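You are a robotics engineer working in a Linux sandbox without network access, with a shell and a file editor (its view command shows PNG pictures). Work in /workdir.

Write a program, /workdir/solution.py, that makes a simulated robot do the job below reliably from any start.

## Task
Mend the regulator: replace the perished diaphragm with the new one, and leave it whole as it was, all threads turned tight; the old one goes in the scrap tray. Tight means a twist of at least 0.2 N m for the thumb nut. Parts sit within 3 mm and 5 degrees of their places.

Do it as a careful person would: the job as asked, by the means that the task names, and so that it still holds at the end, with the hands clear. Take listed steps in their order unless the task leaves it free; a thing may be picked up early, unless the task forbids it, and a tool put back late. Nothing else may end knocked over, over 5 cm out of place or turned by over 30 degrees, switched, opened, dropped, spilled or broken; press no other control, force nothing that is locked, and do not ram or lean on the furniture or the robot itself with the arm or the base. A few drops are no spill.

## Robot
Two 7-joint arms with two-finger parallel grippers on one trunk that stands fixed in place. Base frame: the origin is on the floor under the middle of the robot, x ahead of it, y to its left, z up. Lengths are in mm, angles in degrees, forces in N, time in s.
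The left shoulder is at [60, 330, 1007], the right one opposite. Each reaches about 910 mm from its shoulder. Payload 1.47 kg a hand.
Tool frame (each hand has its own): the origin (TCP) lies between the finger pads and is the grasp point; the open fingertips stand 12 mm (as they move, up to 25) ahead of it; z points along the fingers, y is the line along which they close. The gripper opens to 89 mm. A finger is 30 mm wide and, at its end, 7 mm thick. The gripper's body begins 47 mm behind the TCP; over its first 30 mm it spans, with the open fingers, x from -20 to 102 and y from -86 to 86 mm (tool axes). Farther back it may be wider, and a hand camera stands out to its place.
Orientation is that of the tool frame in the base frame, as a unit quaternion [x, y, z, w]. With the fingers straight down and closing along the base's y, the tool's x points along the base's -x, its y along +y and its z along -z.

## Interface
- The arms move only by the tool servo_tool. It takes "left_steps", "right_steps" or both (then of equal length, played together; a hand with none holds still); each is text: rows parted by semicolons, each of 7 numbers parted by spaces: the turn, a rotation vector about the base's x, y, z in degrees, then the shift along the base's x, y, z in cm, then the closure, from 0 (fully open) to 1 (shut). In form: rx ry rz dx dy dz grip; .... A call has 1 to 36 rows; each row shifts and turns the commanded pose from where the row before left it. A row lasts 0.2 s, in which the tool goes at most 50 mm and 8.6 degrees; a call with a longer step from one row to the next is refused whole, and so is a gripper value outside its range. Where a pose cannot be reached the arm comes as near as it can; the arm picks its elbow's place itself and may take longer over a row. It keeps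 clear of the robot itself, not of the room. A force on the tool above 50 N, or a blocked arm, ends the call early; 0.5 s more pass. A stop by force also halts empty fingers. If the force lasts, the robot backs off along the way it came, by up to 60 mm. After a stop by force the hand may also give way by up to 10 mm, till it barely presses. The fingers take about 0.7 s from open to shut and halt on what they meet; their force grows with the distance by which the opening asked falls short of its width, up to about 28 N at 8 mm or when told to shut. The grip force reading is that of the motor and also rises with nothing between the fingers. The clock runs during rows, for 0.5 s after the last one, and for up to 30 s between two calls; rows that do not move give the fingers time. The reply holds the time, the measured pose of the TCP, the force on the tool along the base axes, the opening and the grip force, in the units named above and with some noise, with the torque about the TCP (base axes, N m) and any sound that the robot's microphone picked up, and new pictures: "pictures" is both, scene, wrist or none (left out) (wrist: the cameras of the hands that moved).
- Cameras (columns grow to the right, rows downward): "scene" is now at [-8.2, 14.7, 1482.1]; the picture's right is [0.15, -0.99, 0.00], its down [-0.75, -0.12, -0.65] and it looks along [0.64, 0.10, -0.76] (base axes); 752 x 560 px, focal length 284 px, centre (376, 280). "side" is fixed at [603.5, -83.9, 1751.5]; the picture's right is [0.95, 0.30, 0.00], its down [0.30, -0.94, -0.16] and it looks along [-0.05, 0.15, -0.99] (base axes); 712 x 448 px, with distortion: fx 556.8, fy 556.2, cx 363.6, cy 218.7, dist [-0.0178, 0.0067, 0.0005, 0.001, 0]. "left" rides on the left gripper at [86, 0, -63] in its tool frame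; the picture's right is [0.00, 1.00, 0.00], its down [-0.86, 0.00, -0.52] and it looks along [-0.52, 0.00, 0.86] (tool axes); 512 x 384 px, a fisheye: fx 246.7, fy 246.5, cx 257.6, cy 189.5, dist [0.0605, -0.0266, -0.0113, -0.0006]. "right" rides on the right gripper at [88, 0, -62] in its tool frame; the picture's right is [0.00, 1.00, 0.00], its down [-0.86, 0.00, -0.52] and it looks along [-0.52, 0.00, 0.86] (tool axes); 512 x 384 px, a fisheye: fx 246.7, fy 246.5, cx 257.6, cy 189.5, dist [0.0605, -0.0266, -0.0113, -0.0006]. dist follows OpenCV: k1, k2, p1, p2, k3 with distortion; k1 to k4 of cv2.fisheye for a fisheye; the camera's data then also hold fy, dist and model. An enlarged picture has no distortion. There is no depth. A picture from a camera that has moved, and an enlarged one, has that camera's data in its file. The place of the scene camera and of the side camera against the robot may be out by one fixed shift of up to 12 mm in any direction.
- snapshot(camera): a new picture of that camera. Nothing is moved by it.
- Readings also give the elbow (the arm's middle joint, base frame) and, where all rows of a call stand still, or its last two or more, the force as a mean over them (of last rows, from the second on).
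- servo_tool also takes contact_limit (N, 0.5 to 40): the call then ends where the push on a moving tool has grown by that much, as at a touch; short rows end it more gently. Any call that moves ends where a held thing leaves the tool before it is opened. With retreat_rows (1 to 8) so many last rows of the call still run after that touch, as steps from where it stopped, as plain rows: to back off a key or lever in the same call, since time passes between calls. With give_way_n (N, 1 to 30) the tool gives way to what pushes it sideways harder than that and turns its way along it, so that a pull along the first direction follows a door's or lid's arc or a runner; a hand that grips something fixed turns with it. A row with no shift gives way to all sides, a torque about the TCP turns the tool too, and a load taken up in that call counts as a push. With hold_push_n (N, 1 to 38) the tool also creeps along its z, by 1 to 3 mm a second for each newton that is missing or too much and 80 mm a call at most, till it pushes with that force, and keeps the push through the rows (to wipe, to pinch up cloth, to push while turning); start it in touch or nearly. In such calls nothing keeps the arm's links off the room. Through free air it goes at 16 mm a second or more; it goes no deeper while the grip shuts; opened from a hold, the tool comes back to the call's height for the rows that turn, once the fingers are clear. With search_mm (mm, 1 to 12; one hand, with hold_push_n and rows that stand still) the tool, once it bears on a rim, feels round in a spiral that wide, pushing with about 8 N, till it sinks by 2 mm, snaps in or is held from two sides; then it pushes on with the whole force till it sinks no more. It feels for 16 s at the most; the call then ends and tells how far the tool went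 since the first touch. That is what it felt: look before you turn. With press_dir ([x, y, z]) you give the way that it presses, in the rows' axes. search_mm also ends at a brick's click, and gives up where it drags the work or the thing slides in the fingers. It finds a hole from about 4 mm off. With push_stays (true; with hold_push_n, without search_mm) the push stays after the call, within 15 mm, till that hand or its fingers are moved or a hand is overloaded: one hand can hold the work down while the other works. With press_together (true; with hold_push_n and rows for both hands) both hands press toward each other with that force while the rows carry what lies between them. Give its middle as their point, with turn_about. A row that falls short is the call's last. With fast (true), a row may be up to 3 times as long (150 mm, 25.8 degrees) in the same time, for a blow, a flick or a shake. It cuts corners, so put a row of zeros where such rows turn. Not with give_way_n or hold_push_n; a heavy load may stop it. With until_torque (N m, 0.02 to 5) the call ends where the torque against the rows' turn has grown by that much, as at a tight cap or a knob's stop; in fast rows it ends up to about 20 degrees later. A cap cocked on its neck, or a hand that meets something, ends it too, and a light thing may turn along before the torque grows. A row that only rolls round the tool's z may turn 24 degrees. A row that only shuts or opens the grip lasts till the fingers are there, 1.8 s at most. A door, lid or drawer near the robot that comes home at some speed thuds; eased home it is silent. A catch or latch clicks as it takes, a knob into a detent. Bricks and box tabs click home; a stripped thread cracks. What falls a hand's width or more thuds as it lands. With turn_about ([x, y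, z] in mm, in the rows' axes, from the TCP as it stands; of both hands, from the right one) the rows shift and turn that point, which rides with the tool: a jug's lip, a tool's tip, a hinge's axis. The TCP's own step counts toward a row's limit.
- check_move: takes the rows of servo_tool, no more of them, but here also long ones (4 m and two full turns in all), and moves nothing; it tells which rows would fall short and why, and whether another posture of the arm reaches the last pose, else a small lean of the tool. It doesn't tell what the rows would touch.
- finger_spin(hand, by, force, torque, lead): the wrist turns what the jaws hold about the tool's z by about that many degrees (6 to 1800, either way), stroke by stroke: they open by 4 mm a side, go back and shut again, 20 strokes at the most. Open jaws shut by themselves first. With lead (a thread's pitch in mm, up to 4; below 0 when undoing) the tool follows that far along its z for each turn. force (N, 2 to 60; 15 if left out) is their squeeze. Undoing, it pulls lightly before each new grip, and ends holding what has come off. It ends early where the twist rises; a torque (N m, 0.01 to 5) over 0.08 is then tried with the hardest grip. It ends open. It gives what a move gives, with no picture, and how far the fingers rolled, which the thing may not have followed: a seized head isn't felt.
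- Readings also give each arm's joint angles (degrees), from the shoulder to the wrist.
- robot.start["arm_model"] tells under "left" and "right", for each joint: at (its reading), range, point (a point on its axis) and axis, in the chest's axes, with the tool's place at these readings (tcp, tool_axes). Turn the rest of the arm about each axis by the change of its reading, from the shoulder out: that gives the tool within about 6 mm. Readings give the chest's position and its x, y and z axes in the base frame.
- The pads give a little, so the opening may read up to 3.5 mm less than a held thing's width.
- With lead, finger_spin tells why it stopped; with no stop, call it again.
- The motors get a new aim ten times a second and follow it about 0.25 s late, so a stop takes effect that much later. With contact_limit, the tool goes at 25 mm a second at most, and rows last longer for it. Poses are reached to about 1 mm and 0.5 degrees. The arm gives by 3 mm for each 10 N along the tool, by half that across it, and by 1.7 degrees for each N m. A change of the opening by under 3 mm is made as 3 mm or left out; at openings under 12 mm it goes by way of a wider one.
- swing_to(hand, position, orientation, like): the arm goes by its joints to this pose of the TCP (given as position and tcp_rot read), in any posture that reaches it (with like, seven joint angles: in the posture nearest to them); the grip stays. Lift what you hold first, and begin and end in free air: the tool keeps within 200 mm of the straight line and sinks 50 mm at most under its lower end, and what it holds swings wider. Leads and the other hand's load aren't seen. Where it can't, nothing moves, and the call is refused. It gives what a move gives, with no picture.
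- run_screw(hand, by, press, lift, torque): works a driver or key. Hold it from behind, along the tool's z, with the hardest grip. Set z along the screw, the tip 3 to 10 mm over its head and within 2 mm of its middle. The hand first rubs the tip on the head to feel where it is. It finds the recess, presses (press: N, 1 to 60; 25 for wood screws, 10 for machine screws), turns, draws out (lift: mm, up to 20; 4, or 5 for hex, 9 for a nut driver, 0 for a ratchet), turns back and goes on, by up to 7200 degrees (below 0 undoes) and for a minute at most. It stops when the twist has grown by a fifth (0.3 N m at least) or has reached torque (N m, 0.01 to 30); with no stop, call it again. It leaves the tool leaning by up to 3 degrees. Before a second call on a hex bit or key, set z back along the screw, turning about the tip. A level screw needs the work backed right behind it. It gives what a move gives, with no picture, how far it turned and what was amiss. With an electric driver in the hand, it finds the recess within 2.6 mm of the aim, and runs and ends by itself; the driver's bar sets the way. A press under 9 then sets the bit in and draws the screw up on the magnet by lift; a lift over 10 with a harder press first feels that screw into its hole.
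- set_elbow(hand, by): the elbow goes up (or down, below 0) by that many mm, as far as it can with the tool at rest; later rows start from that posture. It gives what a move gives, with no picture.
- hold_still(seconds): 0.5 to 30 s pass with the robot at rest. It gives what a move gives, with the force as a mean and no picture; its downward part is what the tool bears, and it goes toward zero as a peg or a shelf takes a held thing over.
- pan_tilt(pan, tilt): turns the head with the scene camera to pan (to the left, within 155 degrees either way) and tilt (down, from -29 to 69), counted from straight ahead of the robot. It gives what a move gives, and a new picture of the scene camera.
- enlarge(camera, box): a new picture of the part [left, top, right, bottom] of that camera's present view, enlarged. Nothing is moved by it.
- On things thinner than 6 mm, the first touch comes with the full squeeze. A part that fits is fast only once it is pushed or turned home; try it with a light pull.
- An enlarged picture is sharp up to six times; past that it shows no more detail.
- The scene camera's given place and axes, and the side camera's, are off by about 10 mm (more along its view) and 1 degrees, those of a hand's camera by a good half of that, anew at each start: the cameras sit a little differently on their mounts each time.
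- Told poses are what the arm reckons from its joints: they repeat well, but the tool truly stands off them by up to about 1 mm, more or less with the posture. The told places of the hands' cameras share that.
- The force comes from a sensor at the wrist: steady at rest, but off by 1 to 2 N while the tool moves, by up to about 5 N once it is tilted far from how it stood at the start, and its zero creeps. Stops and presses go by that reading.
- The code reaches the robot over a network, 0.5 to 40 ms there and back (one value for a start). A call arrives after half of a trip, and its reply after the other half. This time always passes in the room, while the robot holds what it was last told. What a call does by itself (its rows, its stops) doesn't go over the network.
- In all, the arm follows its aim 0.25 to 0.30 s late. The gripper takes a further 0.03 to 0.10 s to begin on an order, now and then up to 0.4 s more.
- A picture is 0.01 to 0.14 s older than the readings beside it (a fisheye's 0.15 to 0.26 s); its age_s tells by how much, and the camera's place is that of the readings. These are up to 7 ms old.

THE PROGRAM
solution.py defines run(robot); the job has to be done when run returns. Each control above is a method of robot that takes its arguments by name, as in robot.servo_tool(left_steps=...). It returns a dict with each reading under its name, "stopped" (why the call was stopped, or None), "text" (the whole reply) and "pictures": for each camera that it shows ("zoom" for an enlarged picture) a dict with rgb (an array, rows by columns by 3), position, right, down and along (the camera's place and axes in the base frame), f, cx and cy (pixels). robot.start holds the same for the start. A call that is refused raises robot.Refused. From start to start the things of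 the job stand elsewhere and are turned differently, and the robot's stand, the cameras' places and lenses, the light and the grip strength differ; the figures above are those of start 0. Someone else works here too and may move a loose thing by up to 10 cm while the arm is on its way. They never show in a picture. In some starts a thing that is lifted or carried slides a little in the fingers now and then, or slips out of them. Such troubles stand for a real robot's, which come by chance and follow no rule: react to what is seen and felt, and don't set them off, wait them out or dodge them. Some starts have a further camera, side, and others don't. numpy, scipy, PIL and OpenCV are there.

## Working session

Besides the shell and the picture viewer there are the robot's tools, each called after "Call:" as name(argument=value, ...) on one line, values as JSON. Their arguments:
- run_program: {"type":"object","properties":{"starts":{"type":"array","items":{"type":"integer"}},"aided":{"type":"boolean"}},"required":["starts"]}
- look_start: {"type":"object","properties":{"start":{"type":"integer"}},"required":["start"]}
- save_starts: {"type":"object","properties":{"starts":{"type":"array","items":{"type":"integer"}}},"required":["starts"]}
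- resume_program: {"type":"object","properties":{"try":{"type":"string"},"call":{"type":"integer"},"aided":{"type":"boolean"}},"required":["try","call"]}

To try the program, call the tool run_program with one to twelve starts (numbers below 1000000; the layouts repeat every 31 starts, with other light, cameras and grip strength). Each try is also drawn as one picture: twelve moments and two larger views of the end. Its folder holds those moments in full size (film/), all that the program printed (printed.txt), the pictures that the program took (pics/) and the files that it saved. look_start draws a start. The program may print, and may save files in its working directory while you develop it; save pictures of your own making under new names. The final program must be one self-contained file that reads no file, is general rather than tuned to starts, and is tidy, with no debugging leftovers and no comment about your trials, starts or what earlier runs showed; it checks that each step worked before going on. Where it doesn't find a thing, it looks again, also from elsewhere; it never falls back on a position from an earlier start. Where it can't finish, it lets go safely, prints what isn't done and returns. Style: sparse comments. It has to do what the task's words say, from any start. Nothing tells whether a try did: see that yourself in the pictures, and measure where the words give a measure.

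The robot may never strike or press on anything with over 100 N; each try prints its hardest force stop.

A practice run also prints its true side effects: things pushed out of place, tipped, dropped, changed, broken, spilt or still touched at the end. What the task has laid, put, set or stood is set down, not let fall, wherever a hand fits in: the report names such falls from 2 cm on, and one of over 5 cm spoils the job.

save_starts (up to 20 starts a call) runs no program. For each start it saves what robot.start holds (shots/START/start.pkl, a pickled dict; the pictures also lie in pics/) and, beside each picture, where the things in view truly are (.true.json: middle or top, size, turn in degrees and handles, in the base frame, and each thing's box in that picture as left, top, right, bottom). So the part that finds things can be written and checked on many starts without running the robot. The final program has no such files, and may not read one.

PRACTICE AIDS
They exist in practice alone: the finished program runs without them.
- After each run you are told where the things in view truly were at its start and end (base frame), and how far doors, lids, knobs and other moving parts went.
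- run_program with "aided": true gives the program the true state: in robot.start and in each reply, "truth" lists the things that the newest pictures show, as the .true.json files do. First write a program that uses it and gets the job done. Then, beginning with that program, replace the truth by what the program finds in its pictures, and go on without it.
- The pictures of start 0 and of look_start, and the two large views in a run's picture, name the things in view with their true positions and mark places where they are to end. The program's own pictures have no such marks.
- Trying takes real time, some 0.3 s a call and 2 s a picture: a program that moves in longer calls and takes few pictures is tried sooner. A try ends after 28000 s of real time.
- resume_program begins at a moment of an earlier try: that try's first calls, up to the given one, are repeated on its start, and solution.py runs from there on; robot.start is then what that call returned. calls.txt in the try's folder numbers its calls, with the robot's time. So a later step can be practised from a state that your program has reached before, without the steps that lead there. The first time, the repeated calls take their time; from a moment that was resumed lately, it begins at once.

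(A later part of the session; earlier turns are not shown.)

```bash
cd /workdir && cat src/c_vision.py src/d_arm.py
```

```text
# Colours as log(red / green), log(blue / green), once the bench's paint is brought to its own.
TINTS = {'bench': (-0.09, -0.25), 'grey': (0.01, -0.05), 'dun': (0.09, -0.17), 'wood': (0.26, -0.42),
         'brass': (0.21, -0.8), 'blue': (-0.33, 0.38), 'red': (0.9, -0.22)}


class View:
    """A picture and its camera; mount corrects the camera's told place."""

    def __init__(self, picture, mount=None):
        self.picture = picture
        self.rgb = picture['rgb']
        self.told = np.eye(4)
        self.told[:3] = np.array([picture[k] for k in ('right', 'down', 'along', 'position')]).T
        self.mount = np.eye(4) if mount is None else mount
        self.blockers = Shape()

    @property
    def camera(self):
        return self.told @ self.mount

    @property
    def eye(self):
        return place_of(self.camera)

    @cached_property
    def lab(self):
        return cv2.GaussianBlur(cv2.cvtColor(self.rgb.astype(np.float32) / 255, cv2.COLOR_RGB2Lab), (0, 0), 1.0)

    @cached_property
    def tints(self):
        """For each pixel, 1 in the layer of the nearest tint."""
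        level = np.log(cv2.GaussianBlur(self.rgb.astype(np.float32), (0, 0), 1.0) + 8)
        ratio = level[..., [0, 2]] - level[..., [1]]
        green = -ratio.mean(2)
        paint = (green > 0.11) & (green < 0.28) & (ratio[..., 0] < 0) & (ratio[..., 1] > -0.45)
        if paint.mean() > 0.02:
            ratio += TINTS['bench'] - np.median(ratio[paint], 0)
        nearest = np.linalg.norm(ratio[:, :, None] - list(TINTS.values()), axis=3).argmin(2)
        return {name: (nearest == i).astype(np.float32) for i, name in enumerate(TINTS)}

    def tinted(self, points, **weights):
        pixels = self.pixels(points)
        layer = sum(weight * self.tints[name] for name, weight in weights.items())
        hidden = self.blockers.hides(self.eye, points.reshape(-1, 3)).reshape(points.shape[:-1])
        return sample(layer, pixels) * (self.shows(pixels) & ~hidden)

    def pixels(self, points, camera=None):
        camera = self.camera if camera is None else camera
        x, y, z = np.moveaxis((np.asarray(points, float) - camera[:3, 3]) @ camera[:3, :3], -1, 0)
        p = self.picture
        if p.get('model') == 'fisheye':
            r = np.hypot(x, y) + 1e-9
            angle = np.minimum(np.arctan2(r, z), 1.4)
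            scale = angle * np.polyval([*p['dist'][::-1], 1], angle ** 2) / r
        else:
            scale = 1 / np.maximum(z, 1e-3)
        return np.stack([p['f'] * x * scale + p['cx'] - 0.5,
                         p.get('fy', p['f']) * y * scale + p['cy'] - 0.5], -1)

    def shows(self, pixels, margin=2):
        size = np.array(self.rgb.shape[1::-1])
        return ((pixels > margin) & (pixels < size - 1 - margin)).all(-1)

    def pixels_per_mm(self, point):
        return self.picture['f'] / np.linalg.norm(point - self.eye)

    def edges(self, shape, at):
        """The shape's visible edge points, their pixels and their normals in the picture."""
        points = apply(at, shape.points)
        pixels = self.pixels(points)
        along = self.pixels(apply(at, shape.points + 0.1 * shape.tangents)) - pixels
        normals = along[:, ::-1] * [1, -1] / (np.linalg.norm(along, axis=1)[:, None] + 1e-9)
        seen = self.shows(pixels) & ~self.blockers.hides(self.eye, points)
        seen &= ~shape.hides(apply(inverse(at), self.eye), shape.points)
        return shape.points[seen], pixels[seen], normals[seen]

    def nearest_edges(self, pixels, normals, window):
        """Offset and contrast of the strongest colour step along each normal."""
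        steps = np.arange(-math.ceil(window) - 2, math.ceil(window) + 2.1, 0.5)
        profile = sample(self.lab, pixels[:, None] + normals[:, None] * steps[:, None])
        slope = np.linalg.norm(profile[:, 4:] - profile[:, :-4], axis=2) / 2
        steps = steps[2:-2]
        peak = np.zeros_like(slope)
        peak[:, 1:-1] = slope[:, 1:-1] * ((slope[:, 1:-1] >= slope[:, :-2]) & (slope[:, 1:-1] >= slope[:, 2:]))
        best = np.clip((peak * np.exp(-0.5 * (steps / window) ** 2)).argmax(1), 1, len(steps) - 2)
        rows = np.arange(len(best))
        a, b, c = (slope[rows, best + k] for k in (-1, 0, 1))
        fine = np.clip(0.5 * (a - c) / np.minimum(a - 2 * b + c, -1e-6), -1, 1)
        return steps[best] + 0.5 * fine, peak[rows, best]


def sample(image, pixels):
    return cv2.remap(image, pixels.astype(np.float32), None, cv2.INTER_LINEAR, borderMode=cv2.BORDER_REPLICATE)


def nudged(m, change, axes):
    """m shifted and turned about its own origin by six numbers given along axes."""
    return shifted(turned(m, axes @ change[3:]), axes @ change[:3])


def fit(shape, start, views, freedom, windows=(2.5, 1.2, 0.7), axes=np.eye(3), mount_freedom=(0,) * 6):
    """Fits a shape's pose, and perhaps the camera mount, to the edges in the views.

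    freedom tells how far each of the six numbers may be off. Returns the pose and the
    share of the visible edge points that lie on an edge of the pictures.
    """
    spread = np.array([*freedom, *mount_freedom], float)
    free = spread > 0
    mount = views[0].mount

    def unpack(x):
        change = np.zeros(12)
        change[free] = x * spread[free]
        return nudged(start, change[:6], axes), mount @ pose(change[6:9], change[9:])

    def misses(x):
        at, new_mount = unpack(x)
        return np.concatenate([((view.pixels(apply(at, points), view.told @ new_mount) - goals) * normals).sum(1)
                               for view, points, goals, normals in matches])

    x, at, support = np.zeros(free.sum()), start, 0.
    for window in windows:
        matches, contrast = [], []
        for view in views:
            points, pixels, normals = view.edges(shape, at)
            if len(points) < 20:
                return start, 0.
            scale = view.pixels_per_mm(place_of(at))
            offsets, strength = view.nearest_edges(pixels, normals, max(window * scale, 2.))
            matches.append((view, points, pixels + normals * offsets[:, None], normals / scale))
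            contrast.append(strength)
        contrast = np.concatenate(contrast)
        weight = np.clip((contrast - 0.5) / 2.5, 0, 1)
        for _ in range(3):
            trust = weight / np.sqrt(1 + (misses(x) / (0.25 * window)) ** 2) / 0.5
            x = least_squares(lambda x: np.r_[misses(x) * trust, x], x, method='lm', max_nfev=60).x
        at, new_mount = unpack(x)
        for view in views:
            view.mount = new_mount
        support = float(np.mean((np.abs(misses(x)) < 0.5) & (contrast > 1.2)))
    return at, support


def scan(shape, guesses, view, radius, step=1.):
    """Slides each guess about horizontally; returns the pose that lies best on edges."""
    scale = view.pixels_per_mm(place_of(guesses[0]))
    blur = max(0.5 * step * scale, 0.6)
    smooth = cv2.GaussianBlur(view.lab, (0, 0), blur)
    gy, gx = np.gradient(smooth, axis=(0, 1))
    tensor = np.dstack([(gx * gx).sum(2), (gx * gy).sum(2), (gy * gy).sum(2)]) * (1 + blur ** 2)
    line = np.arange(-radius, radius + step / 2, step)
    shifts = np.array([(x, y, 0) for x in line for y in line if math.hypot(x, y) <= radius + step])
    best, best_score = guesses[0], -1.
    for guess in guesses:
        points, _, n = view.edges(shape, guess)
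        if len(points) < 20:
            continue
        pixels = view.pixels(apply(guess, points) + shifts[:, None])
        xx, xy, yy = np.moveaxis(sample(tensor, pixels), -1, 0)
        across = xx * n[:, 0] ** 2 + 2 * xy * n[:, 0] * n[:, 1] + yy * n[:, 1] ** 2
        score = (across ** 2 / (xx + yy + 1e-6) / (xx + yy + 20) * view.shows(pixels)).mean(1)
        if score.max() > best_score:
            best, best_score = shifted(guess, shifts[score.argmax()]), score.max()
    return best


def grid(centre, half, cell):
    line = np.arange(-half, half + cell / 2, cell)
    return centre + np.stack(np.meshgrid(line, line, [0], indexing='ij'), -1)[:, :, 0]


def disc_mean(values, inner, outer):
    line = np.arange(-int(outer), int(outer) + 1)
    radius = np.hypot(line, line[:, None])
    kernel = ((radius >= inner) & (radius <= outer)).astype(np.float32)
    return cv2.filter2D(values, -1, kernel / kernel.sum(), borderType=cv2.BORDER_CONSTANT)


def sightings(view, part, centre, half):
    """Rough poses of the part, at the height of centre, by its colour; the likeliest comes first."""
    points = grid(centre + UP * part.waist, half + 2 * part.radius, part.radius / 10)
    own = view.tinted(points, **part.tints)
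    around = view.tinted(points, bench=1, **{k: 0.5 for k in ('wood', 'blue') if k not in part.tints})
    score = disc_mean(own, 0, 9) * disc_mean(around, 13, 18) * (1 - disc_mean(own, 13, 18))
    found = []
    while score.max() > 0.03 and len(found) < 4:
        distance = np.linalg.norm(points - points[np.unravel_index(score.argmax(), score.shape)], axis=2)
        cells = points[(distance < 1.2 * part.radius) & (own > 0.5)]
        score[distance < 2.1 * part.radius] = 0
        if len(cells) > 5:
            x, y = np.linalg.eigh(np.cov(cells[:, :2].T))[1][:, 1]
            found.append(flat(cells.mean(0) - UP * part.waist, math.degrees(math.atan2(y, x))))
    return found


def locate(view, shape, guess, freedom, radius=9, depths=(0,), yaws=(0,), axes=np.eye(3)):
    """Searches round the guess, also along the line of sight, and fits the best match."""
    ray = place_of(guess) - view.eye
    guesses = [turned(shifted(guess, ray / ray[2] * depth), UP * yaw) for depth in depths for yaw in yaws]
    return fit(shape, scan(shape, guesses, view, radius), [view], freedom, axes=axes)


def colour_share(view, part, at):
    """How much of the part's visible face has the part's colour."""
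    a = np.linspace(0, 2 * np.pi, 36, endpoint=False)
    radius = min(0.65 * part.radius, 24)
    points = apply(at, np.c_[radius * np.cos(a), radius * np.sin(a), np.full(len(a), part.waist)])[None]
    return view.tinted(points, **part.tints).sum() / max(view.tinted(points, **dict.fromkeys(TINTS, 1)).sum(), 1)


FULL_WIDTH = 89.
REACH = 716.


class Arm:
    """Tracks one arm's commanded pose (aim) and measured pose (at)."""

    def __init__(self, robot, side):
        self.robot, self.side = robot, side
        self.sign = 1 if side == 'left' else -1
        self.shoulder = np.array([60., 330. * self.sign, 1007.])
        self.read(robot.start)
        self.aim = self.rest = self.at
        self.opening = self.width
        self.lens = robot.start['pictures'][side]
        self.camera_in_tool = inverse(self.at) @ View(self.lens).told
        self.mount = np.eye(4)
        self.seat = None
        self.held = self.in_hand = None

    def read(self, reply):
        self.at = np.eye(4)
        self.at[:3, :3] = Rotation.from_quat(reply[f'{self.side}_tcp_rot']).as_matrix()
        self.at[:3, 3] = reply[f'{self.side}_position']
        self.width = reply[f'{self.side}_width']
        self.stopped = reply['stopped'] or ''

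    def stretch(self, *points):
        return max(apart(point, self.shoulder) for point in points)

    def within_reach(self, point, reach=REACH - 20):
        return point - (point - self.shoulder) * [1, 1, 0] * max(0., 1 - reach / self.stretch(point))

    def yaw_along(self, yaw):
        """Of the two hand yaws along that line, the one that suits the wrist."""
        return 85 * self.sign + wrap(yaw - 85 * self.sign, 180)

    def follow(self, steps, **options):
        """Plays (pose, opening) steps, one to a row; tells whether all were played."""
        for first in range(0, len(steps), 36):
            rows = []
            for goal, opening in steps[first:first + 36]:
                rows.append([*turn_between(self.aim, goal), *(place_of(goal) - place_of(self.aim)) / 10,
                             np.clip(1 - opening / FULL_WIDTH, 0, 1)])
                self.aim, self.opening = goal, opening
            text = '; '.join(' '.join(f'{v:.4f}' for v in row) for row in rows)
            self.read(self.robot.servo_tool(**{f'{self.side}_steps': text}, **options))
            if self.stopped or 'hold_push_n' in options:
                self.aim = self.at
            if self.held and (self.width < self.held.width - 6 or 'left the tool' in self.stopped):
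                part, self.held = self.held, None
                part.at, part.astray = self.at @ self.in_hand, True
                raise Trouble(f'the {part.name} slipped out of the fingers')
            if self.stopped:
                return False
        return True

    def line(self, goals, step, turn=8., opening=None, start=None):
        steps = []
        start = self.aim if start is None else start
        opening = self.opening if opening is None else opening
        for goal in goals:
            shift, rotation = place_of(goal) - place_of(start), turn_between(start, goal)
            count = max(1, math.ceil(max(np.linalg.norm(shift) / step, np.linalg.norm(rotation) / turn)))
            steps += [(shifted(turned(start, rotation * k), shift * k), opening)
                      for k in np.arange(1, count + 1) / count]
            start = goal
        return steps

    def move(self, *goals, opening=None, step=None):
        """Moves through free air and comes to rest."""
        steps = self.line(goals, step or (25 if self.held else 45), opening=None if self.held else opening)
        if not self.follow(steps + steps[-1:] * 2):
            raise Trouble(f'the {self.side} arm was {self.stopped}')
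        miss = place_of(self.at) - place_of(self.aim)
        if np.linalg.norm(miss) > 6:
            self.aim = self.at
            raise Trouble(f'the {self.side} arm fell short of its goal')
        # Part of each miss is a lasting offset of the command: allow for it from here on.
        self.aim = shifted(turned(self.aim, 0.4 * turn_between(self.aim, self.at)), 0.4 * miss)

    def settle(self, goal):
        for _ in range(4):
            self.move(goal)
            if apart(place_of(self.at), place_of(goal)) < 0.3:
                break

    def travel(self, goal, height, opening=None):
        """Moves to the goal, keeping above that height on the way across."""
        corners = [shifted(m, UP * (height - m[2, 3])) for m in (self.aim, goal) if m[2, 3] < height - 1]
        if opening is not None and self.aim[2, 3] < height - 1:
            self.move(corners.pop(0))
        self.move(*corners, goal, opening=opening)

    def feel(self, goal, limit=3., step=2.):
        """Moves slowly toward the goal; tells whether it touched something on the way."""
        start = self.aim
        steps = self.line([goal], step)
        if self.follow(steps + steps[-1:], contact_limit=limit):
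            return False
        if 'line' in self.stopped:
            way = place_of(goal) - place_of(start)
            self.aim = shifted(goal, way * (place_of(self.at) - place_of(goal)).dot(way) / way.dot(way))
        return True

    def jaws(self, opening):
        self.held = None
        self.follow([(self.aim, opening)])

    def regrip(self, goal, opening):
        """The steps that open the fingers, go to the goal and shut them."""
        back = self.line([goal], 5, 22.6, opening)
        return [(self.aim, opening)] + back + back[-1:] + [(goal, 0.)]

    def stroke(self, start, end, opening, turn, **options):
        """Takes a new grip at start and turns to end; tells whether it got there."""
        ahead = self.line([end], 5, turn, 0., start)
        return self.follow(self.regrip(start, opening) + ahead + ahead[-1:], **options)

    def look(self, point=None, size=None):
        """A picture from the hand: all that it sees, or a square of that size round the point."""
        if point is None:
            picture = self.robot.snapshot(camera=self.side)['pictures'][self.side]
        else:
            camera = self.at @ self.camera_in_tool @ self.mount
            half = np.clip(0.5 * size * self.lens['f'] / np.linalg.norm(point - place_of(camera)), 45, 170)
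            bounds = np.array(self.lens['rgb'].shape[1::-1])
            centre = np.clip(View(self.lens).pixels(point, camera), half, bounds - half)
            frame = [int(v) for v in (*(centre - half), *(centre + half))]
            picture = self.robot.enlarge(camera=self.side, box=frame)['pictures']['zoom']
        view = View(picture, self.mount)
        view.blockers.add(hand_shape(self.width), self.at)
        DEV.picture(self)  #D
        return view
```

```bash
cd /workdir && sed -n 1,420p src/e_job.py
```

```text
NOMINAL_SEAT = (650., 0., 800.)
TORQUES = (0.33, 0.33, 0.28, 0.24)
TRIES = 7


class Part:
    """waist is the height at which its colour shows; gripped across width, the TCP is hold over its foot."""

    def __init__(self, name, shape, tints, radius, height, waist, width=0., hold=0., is_round=True, soft=False):
        self.name, self.shape, self.tints = name, shape, tints
        self.radius, self.height, self.waist = radius, height, waist
        self.width, self.hold, self.is_round = width, hold, is_round
        self.squeezed = [shape.narrowed(k) for k in (0.8, 0.83, 0.86, 0.89, 0.93, 1)] if soft else [shape]
        self.at = None
        self.astray = False
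        self.homes = {}

    def middle(self, at=None):
        return apply(self.at if at is None else at, UP * self.waist)


class Job:
    def __init__(self, robot):
        self.robot = robot
        self.arms = [Arm(robot, 'left'), Arm(robot, 'right')]
        self.busy = []
        self.nuts = [Part('thumb nut', NUT, {'brass': 1}, 13, 16, 14, 26, 28) for _ in range(2)]
        self.cover = Part('cover', COVER, {'blue': 1}, 57, 28, 10, 34, 35.5, is_round=False)
        self.old = Part('old diaphragm', DIAPHRAGM, {'dun': 1, 'grey': 0.7}, 25.5, 22, 5, 12, 34, soft=True)
        self.new = Part('new diaphragm', DIAPHRAGM, {'red': 1}, 25.5, 22, 5, 12, 34, soft=True)
        self.new.homes = self.old.homes
        self.tray = Part('scrap tray', TRAY, {'grey': 1, 'dun': 1}, 80, 28, 18, is_round=False)
        self.things = [*self.nuts, self.cover, self.old, self.new, self.tray]
        self.seat = flat(NOMINAL_SEAT, 90)

    @property
    def bench(self):
        return self.seat[2, 3] - SEAT_HEIGHT

    @property
    def clear(self):
        """The TCP's height at which a held part passes over the regulator."""
        return self.seat[2, 3] + 70

    def on_bench(self, point):
        return np.array([point[0], point[1], self.bench])

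    def home(self, part, arm):
        """The part's place in the regulator as that arm's camera measures it."""
        if arm in part.homes:
            return part.homes[arm]
        if part in self.nuts:
            return arm.seat @ pose((STUD_X * (1 - 2 * self.nuts.index(part)), 0, FLANGE))
        return arm.seat @ pose(UP * (0 if part is self.cover else -RECESS_DEPTH))

    def on_regulator(self, at):
        x, y, _ = apply(inverse(self.seat), place_of(at))
        return abs(x) < 100 and abs(y) < 45

    def on_stud(self, at):
        x, y, z = apply(inverse(self.seat), place_of(at))
        return math.hypot(abs(x) - STUD_X, y) < 4 and z > FLANGE - 4

    # Arms

    def stow(self, keep=None):
        for arm in self.busy:
            if arm is not keep:
                arm.travel(arm.rest, self.clear + 60)
        self.busy = [keep] if keep else []

    def nearest_arm(self, point):
        return min(self.arms, key=lambda arm: arm.stretch(point))

    def arm_for(self, *points):
        """The arm that reaches all points best, or None."""
        for arm in self.busy:
            if arm.stretch(*points) < REACH - 40:
                return arm
        arm = min(self.arms, key=lambda arm: arm.stretch(*points))
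        return arm if arm.stretch(*points) < REACH else None

    def overlook(self, arm, point, height, yaw=None, opening=60):
        """Brings the hand camera nearly over the point, but the hand not far behind the regulator."""
        self.stow(keep=arm)
        yaw = 75 * arm.sign if yaw is None else yaw
        tcp = np.array([*point[:2], height]) + 45 * heading(yaw)
        tcp[0] = min(tcp[0], self.seat[0, 3] + 30)
        arm.travel(hand_pose(arm.within_reach(tcp), yaw), self.clear, opening)

    def overview(self, arm, y):
        """A wide picture of the bench from the front."""
        self.overlook(arm, (self.seat[0, 3] - 150, y), self.clear + 90, 0, FULL_WIDTH)
        return arm.look()

    # Finding things

    def survey(self):
        """A picture of the bench from the head."""
        self.stow()
        whole = View(self.robot.pan_tilt(pan=0, tilt=48)['pictures']['scene'])
        corners = [(x, y, self.bench) for x in (470, 850) for y in (-560, 560)]
        pixels = np.clip(whole.pixels(corners), 0, whole.rgb.shape[1::-1])
        frame = [int(v) for v in (*pixels.min(0), *pixels.max(0))]
        return View(self.robot.enlarge(camera='scene', box=frame)['pictures']['zoom'])

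    def candidates(self, view, part, centre, half):
        """Sightings that an arm could get at and that are not another known thing."""
        others = [place_of(other.at) for other in self.things
                  if other is not part and other.tints == part.tints and other.at is not None and not other.astray]
        return [at for at in sightings(view, part, centre, half)
                if self.nearest_arm(place_of(at)).stretch(place_of(at)) < REACH + 60
                and all(apart(place_of(at), other) > 1.6 * part.radius for other in others)
                and not (part is self.tray and self.on_regulator(at))]

    def search(self, part, level):
        """Yields rough poses of the part, looking from the head and then from the hands."""
        yield from self.candidates(self.survey(), part, np.array([600, 0, level]), 520)
        for y, from_front in ((200, True), (-200, True), (-60, False), (60, False), (-400, True)):
            point = np.array([self.seat[0, 3], self.seat[1, 3] + y, level])
            arm = self.nearest_arm(point)
            if from_front:
                view = self.overview(arm, point[1])
            else:
                self.overlook(arm, point, self.clear + 60, opening=FULL_WIDTH)
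                view = arm.look()
            yield from self.candidates(view, part, point, 260)

    def recognise(self, view, part, guess):
        """The part's pose near the guess in a hand's picture, or None."""
        yaws = (0,) if part.is_round else range(-16, 17, 4)
        at, support = locate(view, part.shape, guess, (4, 4, 2, 0, 0, 0 if part.is_round else 3), yaws=yaws)
        share = colour_share(view, part, at)
        DEV.log('  see', part.name, DEV.show(at), round(support, 2), round(share, 2), DEV.true(part, at))  #D
        if support < 0.55 or share < 0.5:
            return None
        ray, drop = part.middle(at) - view.eye, guess[2, 3] - at[2, 3]
        return shifted(at, ray / ray[2] * drop) if abs(drop) < 2.5 else at

    def see(self, arm, part, guess):
        return self.recognise(arm.look(part.middle(guess), 2 * part.radius + 45), part, guess)

    def find(self, part):
        """Looks for the part where it was last, then round about, then everywhere."""
        def places():
            if part.at is not None:
                yield part.at
            yield from self.search(part, self.bench)

        for place in places():
            arm = self.arm_for(place_of(place)) or self.nearest_arm(place_of(place))
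            height = self.clear + 40 * (part is self.tray)
            self.overlook(arm, place_of(place), height)
            at = self.see(arm, part, place)
            if at is None:
                for rough in self.candidates(arm.look(), part, self.on_bench(place_of(place)), 150):
                    self.overlook(arm, place_of(rough), height)
                    at = self.see(arm, part, rough)
                    if at is not None:
                        break
            if at is not None:
                part.at, part.astray = at, False
                return
        raise Trouble(f'the {part.name} was not found')

    def see_regulator(self, arm, guess):
        """The whole regulator in one picture of the hand camera, which may be uncalibrated."""
        view = arm.look(place_of(guess), 240)
        for rough in sightings(view, self.cover, place_of(guess), 40)[:1]:
            rough = flat(place_of(rough), yaw_of(guess) + wrap(yaw_of(rough) - yaw_of(guess), 180))
            at, support = locate(view, WHOLE, rough, (5, 5, 8, 0, 0, 3), 12, range(-16, 17, 8), range(-12, 13, 4))
            DEV.log('  regulator', arm.side, DEV.show(at), round(support, 2))  #D
            if support > 0.5:
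                return view, at
        return view, None

    def calibrate(self, arm, guess):
        """Finds the regulator and the camera's true mount together, from several sides."""
        views, poses = [], []
        arm.mount = np.eye(4)
        for yaw, height in ((85, 58), (45, 28), (10, 33), (125, 28), (90, 3), (65, 48), (105, 43)):
            self.overlook(arm, place_of(guess), self.clear + height, yaw * arm.sign, 70)
            view, at = self.see_regulator(arm, guess)
            if at is not None:
                views.append(view)
                poses.append(at)
                guess = flat((*place_of(at)[:2], guess[2, 3]), yaw_of(at))
            if len(views) in (0, 5):
                break
        if len(views) < 3:
            return False
        equations = np.vstack([np.c_[view.told[:3, :3], -np.eye(3)] for view in views] + [0.05 * np.eye(3, 6)])
        solved = np.linalg.lstsq(equations, np.r_[-np.ravel([place_of(at) for at in poses]), 0, 0, 0], rcond=None)[0]
        seat, mount = flat(solved[3:], np.median([yaw_of(at) for at in poses])), pose(solved[:3])
        height = self.feel_seat(arm, seat) if all(a.seat is None for a in self.arms) else self.seat[2, 3]
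        rise = UP * (height - seat[2, 3])
        for view in views:
            view.mount = mount @ pose(view.told[:3, :3].T @ rise)
        seat, support = fit(WHOLE, shifted(seat, rise), views, (5, 5, 0, 0, 0, 2), (2.5, 1.2, 0.7, 0.7),
                            mount_freedom=(5, 5, 5, 0.7, 0.7, 0.7))
        DEV.log('calibrated', arm.side, DEV.show(seat), round(support, 2), len(views), place_of(views[0].mount).round(1))  #D
        if support > 0.5:
            arm.seat, arm.mount = seat, views[0].mount
        return support > 0.5

    def feel_seat(self, arm, seat):
        """Touches the top of the cover, since pictures from above leave its height open."""
        top = place_of(seat) + UP * (self.cover.height + tip_ahead(0))
        top = arm.within_reach(top, max(REACH - 10, arm.stretch(top) - 10))
        arm.travel(hand_pose(top + UP * 25, arm.yaw_along(yaw_of(seat))), self.clear, 0.)
        if not arm.feel(shifted(arm.aim, UP * -50)):
            raise Trouble('the cover was not felt where it was seen')
        height = arm.at[2, 3] - self.cover.height - tip_ahead(0)
        arm.move(shifted(arm.aim, UP * 20))
        return height

    def get_bearings(self):
        for arm in self.arms:
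            arm.seat = None
        for rough in self.search(self.cover, self.seat[2, 3]):
            first = self.nearest_arm(place_of(rough))
            if self.calibrate(first, rough):
                break
        else:
            raise Trouble('the regulator was not found')
        self.seat = first.seat
        second = self.arms[1 - self.arms.index(first)]
        if not self.calibrate(second, self.seat):
            raise Trouble(f'the {second.side} hand camera could not be calibrated')
        for part in (*self.nuts, self.cover, self.old):
            part.at = self.home(part, first)

    # Keeping the hand clear of things

    def obstacles(self, but):
        """Upright cylinders (x, y, top, radius)."""
        regulator = [(x, 0, 20 - SEAT_HEIGHT, 50) for x in range(-70, 71, 20)]
        regulator += [(x, 0, 0, 16) for x in (-90, -65, 65, 90)] + [(0, 0, 0, 33)]
        regulator += [(x, 0, STUD_TOP, 4) for x in (-STUD_X, STUD_X)]
        found = [(*apply(self.seat, c[:3]), c[3]) for c in regulator]
        for part in self.things:
            if part is not but and part.at is not None and not part.astray:
                spread = (-25, 0, 25) if part is self.cover else (0,)
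                found += [(*apply(part.at, (x, 0, part.height)), part.radius - max(spread)) for x in spread]
        return np.array(found)

    def room(self, tool, part):
        """The gap between the hand, opened round the part, and the nearest other thing."""
        points = apply(tool, hand_points(part.width + 12))
        cylinders = self.obstacles(but=part)
        beside = np.linalg.norm(points[:, None, :2] - cylinders[:, :2], axis=2) - cylinders[:, 3]
        return np.maximum(beside, points[:, 2:] - cylinders[:, 2]).min()

    def grasp(self, arm, part, at):
        """The tool pose that holds the part at that pose with the most room."""
        middle = arm.yaw_along(yaw_of(self.seat if part.is_round else at))
        if part in self.nuts and self.on_stud(at):
            return hand_pose(apply(at, UP * part.hold), middle)
        turns = range(-90, 46, 15) if part.is_round else range(-45, 46, 15)
        yaws = [middle + arm.sign * k for k in turns if -15 <= arm.sign * middle + k <= 150]

        def merit(tool):
            behind = apply(tool, hand_points(part.width + 12))[:, 0].max() - self.seat[0, 3] - 80
            return min(self.room(tool, part), 12) - 0.05 * abs(hand_yaw(tool) - middle) - 0.3 * max(behind, 0)

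        return max((pose(place_of(at), leaning(at)) @ hand_pose(UP * part.hold, yaw) for yaw in yaws), key=merit)

    def free_spot(self, part, arm, *next_arms):
        """A bare place on the bench, near the part, that these arms reach."""
        view = self.overview(arm, self.seat[1, 3])
        cell = 5.
        points = grid(self.on_bench(place_of(self.seat)), 350, cell)
        bare = disc_mean(view.tinted(points, bench=1), 0, 2) > 0.5
        gap = cv2.distanceTransform(bare.astype(np.uint8), cv2.DIST_L2, 5) * cell
        if not part.is_round:
            along = np.round(25 * heading(yaw_of(self.seat))[:2] / cell).astype(int)
            gap = np.min([np.roll(gap, k * along, (0, 1)) for k in (-1, 0, 1)], 0) - 10
        cost = np.linalg.norm(points - self.on_bench(place_of(part.at)), axis=2) - 3 * np.minimum(gap, 70)
        usable = (gap > 38) & (points[..., 0] < self.seat[0, 3] + 10)
        for user in (arm, *next_arms):
            usable &= np.linalg.norm((points - user.shoulder)[..., :2], axis=2) < REACH - 25
        for point in points[usable][np.argsort(cost[usable])][:900:3]:
            spot = flat(point, yaw_of(self.seat))
            if all(self.room(self.grasp(user, part, spot), part) > 10 for user in (arm, *next_arms)):
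                return spot
        raise Trouble(f'there is no free place for the {part.name}')

    # Taking and leaving parts

    def pick(self, arm, part):
        self.stow(keep=arm)
        tool = self.grasp(arm, part, part.at)
        arm.travel(shifted(tool, UP * (part.height + 14)), self.clear, part.width + 12)
        part.astray = True
        at = self.see(arm, part, part.at)
        if at is None:
            raise Trouble(f'the {part.name} is no longer where it was')
        tool, part.at = at @ inverse(part.at) @ tool, at
        arm.move(shifted(tool, UP * (part.height + 4)))
        if arm.feel(tool, 4, 5) and arm.at[2, 3] > tool[2, 3] + 2.5:
            raise Trouble(f'the fingers met something on the way to the {part.name}')
        arm.in_hand = inverse(arm.at) @ at
        if not part.homes and np.linalg.norm(place_of(at) - place_of(self.home(part, arm))) < 4:
            self.see_in_hand(arm, part)
            at = arm.at @ arm.in_hand
            part.homes[arm] = flat(place_of(at), yaw_of(at))
            DEV.log('home', part.name, DEV.show(part.homes[arm]))  #D
        arm.jaws(0.)
        if not part.width - 4 < arm.width < part.width + 2.5:
            raise Trouble(f'the {part.name} is not between the fingers')
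        if part in self.nuts and self.on_stud(at):
            self.unscrew(arm, part, tool)
        if part.is_round:
            arm.in_hand = hand_pose(UP * part.hold, 0)
        arm.held, part.astray = part, False
        arm.move(shifted(arm.aim, UP * 20), step=5)

    def see_in_hand(self, arm, part):
        """Measures how the part sits between the fingers."""
        guess = arm.at @ arm.in_hand
        view = arm.look(part.middle(guess), 2 * part.radius + 30)
        yaws = (0,) if part.is_round else range(-12, 13, 4)
        freedom = (3, 1, 1.5, 0.5, 2, 0 if part.is_round else 4)
        fits = [locate(view, shape, guess, freedom, 8, (-6, 0, 6), yaws, arm.at[:3, :3])
                for shape in (part.squeezed if arm.held else [part.shape])]
        at, support = max(fits, key=lambda found: found[1])
        DEV.log('  in hand', part.name, DEV.rel(arm, at), [round(s, 2) for _, s in fits], DEV.true(part, at))  #D
        if support < 0.5:
            raise Trouble(f'the {part.name} sits askew in the fingers')
        arm.in_hand = inverse(arm.at) @ at

    def release(self, arm, part, level):
        at = arm.at @ arm.in_hand
        part.at = flat((*place_of(at)[:2], level), yaw_of(at))
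        arm.jaws(part.width + 12)
        arm.move(shifted(arm.aim, UP * (part.height + 14)), step=10)

    def set_down(self, arm, part, spot):
        if part.is_round:
            tool = self.grasp(arm, part, spot)
        else:
            tool = self.tool_for(arm, part, spot)
        arm.travel(shifted(tool, UP * 35), self.clear)
        arm.move(shifted(tool, UP * 20))
        touched = arm.feel(shifted(tool, UP * -10))
        DEV.log('set down', part.name, DEV.hand(arm), touched, round(arm.at[2, 3] - tool[2, 3], 1))  #D
        if not touched or arm.at[2, 3] > tool[2, 3] + 14:
            raise Trouble(f'the {part.name} did not come to rest at the height expected')
        self.release(arm, part, spot[2, 3])

    def tool_for(self, arm, part, at):
        """The tool pose that puts the held part there, turned whichever way suits the wrist."""
        tool = at @ inverse(arm.in_hand)
        turn = arm.yaw_along(yaw_of(self.seat) if part.is_round else hand_yaw(tool)) - hand_yaw(tool)
        tool = turned(tool, UP * turn, place_of(at))
        if tilt_of(tool) > 177.5:
            tool = hand_pose((0, 0, 0), hand_yaw(tool))
            tool = shifted(tool, place_of(at) - apply(tool, place_of(arm.in_hand)))
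        return tool

    def park(self, part, *next_arms):
        arm = self.arm_for(place_of(part.at))
        if arm is None:
            part.astray = True
            raise Trouble(f'the {part.name} is out of reach')
        spot = self.free_spot(part, arm, *next_arms)
        self.pick(arm, part)
        self.set_down(arm, part, spot)

    def fetch(self, part, goal):
        """Returns an arm that holds the part and reaches the goal, by way of the bench if need be."""
        if part.astray or not self.on_regulator(part.at):
            self.find(part)
        arm = self.arm_for(place_of(part.at), goal)
        for known in part.homes:
            if known.stretch(place_of(part.at), goal) < REACH:
                arm = known
        if arm is None:
            arm = self.nearest_arm(goal)
            self.park(part, arm)
            self.find(part)
        self.pick(arm, part)
        return arm

    def lower_into_place(self, arm, part, rim, depth):
        """Lowers the held part toward its home, past a rim that high, till it is at most depth over it."""
        home = self.home(part, arm)
        arm.travel(shifted(self.tool_for(arm, part, home), UP * (rim + 14)), self.clear)
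        for _ in range(2):
            self.see_in_hand(arm, part)
            tool = self.tool_for(arm, part, home)
            arm.move(shifted(tool, UP * (rim + 8)))
            arm.settle(shifted(tool, UP * (rim + 3)))
            arm.feel(shifted(arm.aim, UP * -(rim + 7)), 4)
            DEV.log('lower', part.name, (place_of(arm.at) - place_of(tool)).round(1), DEV.hand(arm))  #D
            if arm.at[2, 3] - tool[2, 3] > depth:
                arm.follow([(arm.aim, 0.)] * 3, hold_push_n=6, search_mm=3)
                DEV.log('searched', part.name, (place_of(arm.at) - place_of(tool)).round(1), DEV.hand(arm))  #D
            if arm.at[2, 3] - tool[2, 3] < depth:
                return tool
            arm.move(shifted(tool, UP * (rim + 14)), step=5)
        raise Trouble(f'the {part.name} did not go into its place')

    def confirm(self, arm, part, expected, tolerance):
        """Checks that the part just left by the hand sits as expected."""
        at = self.see(arm, part, expected)
        if at is None or np.linalg.norm(place_of(at) - place_of(expected)) > tolerance:
            part.astray = True
            raise Trouble(f'the {part.name} does not sit as it should')
        part.at = at

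    # Threads

    def unscrew(self, arm, nut, tool):
        """Turns the nut with a light pull till it comes away."""
        travel = self.seat[2, 3] + STUD_TOP - 3 - nut.at[2, 3]
        for count in range(45):
            level = shifted(tool, UP * min(count * PITCH / 4, max(travel, 0)))
```

```bash
cd /workdir && sed -n 421,900p src/e_job.py; cat dev/devlog.py
```

```text
            if not arm.stroke(turned(level, UP * -45), shifted(turned(level, UP * 45), UP * 4), nut.width + 7, 22.6):
                raise Trouble(f'turning the nut was {arm.stopped}')
            DEV.log('    stroke', count, round(arm.at[2, 3] - level[2, 3], 1), DEV.hand(arm))  #D
            if arm.at[2, 3] - level[2, 3] > 2.7 and not arm.feel(shifted(arm.aim, UP * 4), 4):
                DEV.log('free after', count + 1, DEV.hand(arm))  #D
                return
        raise Trouble('the nut does not come off')

    def nut_grip(self, arm, nut):
        return hand_pose(apply(self.home(nut, arm), UP * nut.hold), arm.yaw_along(yaw_of(self.seat)))

    def run_down(self, arm, nut):
        """Starts the held nut on its stud and turns it till it bears."""
        home = self.home(nut, arm)
        tool = self.lower_into_place(arm, nut, STUD_TOP - FLANGE, 8.3)
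        pressed = shifted(tool, UP * (arm.at[2, 3] - tool[2, 3] - 2.5))
        arm.follow(arm.line([pressed, *(turned(pressed, UP * k, place_of(home)) for k in (45, -45))], 2, 15))
        arm.held, nut.at, nut.astray = None, shifted(home, UP * 4), True
        for count in range(1, 40):
            level = shifted(self.nut_grip(arm, nut), UP * max(6 - count * PITCH / 4, 0))
            end = shifted(turned(level, UP * -45), UP * (-3 if count < 4 else -0.5))
            if not arm.stroke(turned(level, UP * 45), end, nut.width + 7, 15, until_torque=0.15):
                DEV.log('run down after', count, DEV.hand(arm))  #D
                return
            DEV.log('    stroke', count, DEV.hand(arm))  #D
        raise Trouble('the nut does not take the thread')

    def tighten(self, arm, nut):
        """Turns the nut till it resists with well over the twist asked for."""
        tool = self.nut_grip(arm, nut)
        for torque in TORQUES:
            arm.follow(arm.regrip(turned(tool, UP * 25), nut.width + 7))
            arm.follow(arm.line([turned(tool, UP * -35)], 5, 3), until_torque=torque)
            DEV.log('tight', torque, DEV.hand(arm), arm.stopped[:50])  #D
            if 'torque' in arm.stopped and arm.width > nut.width - 4:
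                break
        else:
            raise Trouble('the nut does not come tight')
        arm.jaws(nut.width + 7)
        arm.move(tool, shifted(tool, UP * 25), step=10)
        self.confirm(arm, nut, self.home(nut, arm), 2.5)
        nut.astray = False

    # Steps

    def take_stock(self):
        for part in (self.tray, self.new):
            self.find(part)

    def take_off(self, part):
        if part.astray:
            self.find(part)
        if self.on_regulator(part.at):
            self.park(part)

    def scrap(self):
        if self.tray.astray:
            self.find(self.tray)
        arm = self.fetch(self.old, place_of(self.tray.at))
        self.overlook(arm, place_of(self.tray.at), self.clear + 30)
        at = self.see(arm, self.tray, self.tray.at)
        if at is None:
            self.tray.astray = True
            raise Trouble('the scrap tray is no longer where it was')
        self.tray.at = at
        self.set_down(arm, self.old, shifted(at, UP * TRAY_FLOOR))
        self.confirm(arm, self.old, self.old.at, 15)

    def fit_part(self, part, rim):
        arm = self.fetch(part, place_of(self.seat))
        self.lower_into_place(arm, part, rim, 2.5)
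        self.release(arm, part, self.home(part, arm)[2, 3])
        self.confirm(arm, part, self.home(part, arm), 2.7)

    def screw_on(self, nut):
        arm = self.fetch(nut, place_of(self.home(nut, self.arms[0])))
        self.run_down(arm, nut)
        self.tighten(arm, nut)

    def check_tight(self, nut):
        arm = next(iter(nut.homes))
        self.stow(keep=arm)
        tool = self.nut_grip(arm, nut)
        arm.travel(shifted(tool, UP * 22), self.clear, nut.width + 12)
        if arm.feel(tool, 4, 5) and arm.at[2, 3] > tool[2, 3] + 2.5:
            raise Trouble('the fingers met something on the way to the nut')
        self.tighten(arm, nut)

    def let_go(self):
        """Leaves the hands empty and above the work."""
        for arm in self.busy:
            part = arm.held
            if not part and arm.aim[2, 3] < self.clear - 2:
                arm.jaws(max(arm.width + 8 * (arm.opening < 5), 20))
            arm.move(shifted(arm.aim, UP * max(self.clear - arm.aim[2, 3], 0)), step=10)
            if part:
                part.at = arm.at @ arm.in_hand
                self.set_down(arm, part, self.free_spot(part, arm))

    def attempt(self, name, step):
        for count in range(TRIES):
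            try:
                if count:
                    self.let_go()
                step()
                return True
            except (Trouble, self.robot.Refused) as trouble:
                print(f'While {name}: {trouble}.')
                DEV.trouble(self)  #D
        return False

    def steps(self):
        first, second = self.nuts
        return [('finding the regulator', self.get_bearings),
                ('finding the tray and the new diaphragm', self.take_stock),
                ('taking off the first nut', lambda: self.take_off(first)),
                ('taking off the second nut', lambda: self.take_off(second)),
                ('taking off the cover', lambda: self.take_off(self.cover)),
                ('scrapping the old diaphragm', self.scrap),
                ('fitting the new diaphragm', lambda: self.fit_part(self.new, RECESS_DEPTH)),
                ('fitting the cover', lambda: self.fit_part(self.cover, STUD_TOP)),
                ('fitting the first nut', lambda: self.screw_on(first)),
                ('fitting the second nut', lambda: self.screw_on(second)),
                ('checking that the second nut is tight', lambda: self.check_tight(second)),
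                ('checking that the first nut is tight', lambda: self.check_tight(first))]

    def do(self, steps):
        for index, (name, step) in enumerate(steps):
            DEV.log('==', name); DEV.save(self)  #D
            if not self.attempt(name, step):
                print('Not done:', ', '.join(name for name, _ in steps[index:]) + '.')
                self.attempt('letting go', self.let_go)
                break
        self.attempt('clearing the hands', self.stow)
        DEV.end()  #D


def run(robot):
    robot = DEV.wrap(robot)  #D
    job = Job(robot)
    job.do(job.steps())

import pickle, sys
np.set_printoptions(suppress=True, linewidth=200)
class Proxy:
    def __init__(self, robot):
        self._r = robot; self.start = robot.start; self.Refused = robot.Refused
    def __getattr__(self, name):
        f = getattr(self._r, name)
        def call(**k):
            DEV.n += 1
            r = f(**k); DEV.reply(r); return r
        return call
class Dev:
    t = 0; elbow = 0; truth = []; seen = set(); n = 0; pics = {}; r = {}
    def wrap(self, robot):
        return Proxy(robot)
    def reply(self, r):
        if r.get('truth'): self.truth = r['truth']
        if 'left_elbow' not in r: return
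        self.t = r['time']; self.elbow = max(self.elbow, r['left_elbow'][1]); self.r = r
        keys = ('time', 'left_', 'right_', 'chest', 'head', 'right joints', 'left joints', 'hardest', 'stops so far')
        x = ' | '.join(l for l in r['text'].split('\n') if not l.startswith(keys))
        if x and self.t > 0 and not r.get('pictures'): self.log('    reply:', x[:260])
        for k in ('leant', 'thud', 'crack'):
            if k in x and k not in self.seen: self.seen.add(k); print('NOTE t=%.0f' % self.t, x[:100])
    def picture(self, arm):
        self.pics[self.n] = dict(mount=arm.mount, tool=arm.at, width=arm.width, side=arm.side, truth=self.truth)
        pickle.dump(self.pics, open('pics.pkl', 'wb'))
    def true(self, part, at):
        key = {'old diaphragm': 'perished'}.get(part.name, part.name.split()[0])
        ts = self.truth['things'] if isinstance(self.truth, dict) else self.truth
        c = apply(at, UP * part.height / 2)
        ts = [t for t in ts if key in t['name'] and 'centre' in t]
        if not ts: return ''
        t = min(ts, key=lambda t: np.linalg.norm(t['centre'] - c))
        return '| err %s true yaw %s tilt %s' % ((c - t['centre']).round(1), t['yaw'], t['tilt'])
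    def log(self, *a):
        with open('log.txt', 'a') as f: print('%5.0f #%d' % (self.t, self.n), *a, file=f)
    def show(self, m):
        return '%s y%.1f t%.1f' % (place_of(m).round(1), yaw_of(m), tilt_of(m))
    def hand(self, arm):
        r = self.r
        return '%s y%.1f t%.1f w%.1f f%s tq%s' % (place_of(arm.at).round(1), hand_yaw(arm.at), 180 - tilt_of(arm.at), arm.width, r.get(arm.side + '_force'), r.get(arm.side + '_wrist_torque'))
    def rel(self, arm, at):
        g = inverse(arm.at) @ at
        return '%s tilt %s yaw %.1f w%.1f' % (place_of(g).round(2), np.degrees(g[:2, 2]).round(1), wrap(yaw_of(at) - hand_yaw(arm.at), 180), arm.width)
    def trouble(self, job):
        self.log('TROUBLE', sys.exc_info()[1]); self.save(job)
    def save(self, job):
        ps = {k: {a: b for a, b in vars(p).items() if a in ('at', 'astray')} for k, p in enumerate(job.things)}
        for k, p in enumerate(job.things): ps[k]['homes'] = {a.side: h for a, h in p.homes.items()}
        arms = [{**{k: v for k, v in vars(a).items() if k not in ('robot', 'held', 'lens')}, 'lens': {**a.lens, 'rgb': a.lens['rgb'].shape},
                 'held': job.things.index(a.held) if a.held else None} for a in job.arms]
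        pickle.dump(dict(parts=ps, arms=arms, seat=job.seat, busy=[job.arms.index(a) for a in job.busy], n=self.n), open('state_%03d.pkl' % self.n, 'wb'))
    def restore(self, robot, s):
        robot = Proxy(robot); self.n = s['n']
        real = Arm.__init__; Arm.__init__ = lambda *a: None
        job = Job(robot); Arm.__init__ = real
        for a, d in zip(job.arms, s['arms']):
            vars(a).update(d); a.robot = robot; a.lens = {**d['lens'], 'rgb': np.zeros(d['lens']['rgb'], np.uint8)}
            a.held = None if d['held'] is None else job.things[d['held']]
        for k, p in enumerate(job.things):
            d = s['parts'][k]; p.at, p.astray = d['at'], d['astray']
            p.homes.update({a: d['homes'][a.side] for a in job.arms if a.side in d['homes']})
        job.seat = s['seat']; job.busy = [job.arms[i] for i in s['busy']]
        return job
    def end(self):
        self.log('end; max left elbow y', self.elbow)
DEV = Dev()
```

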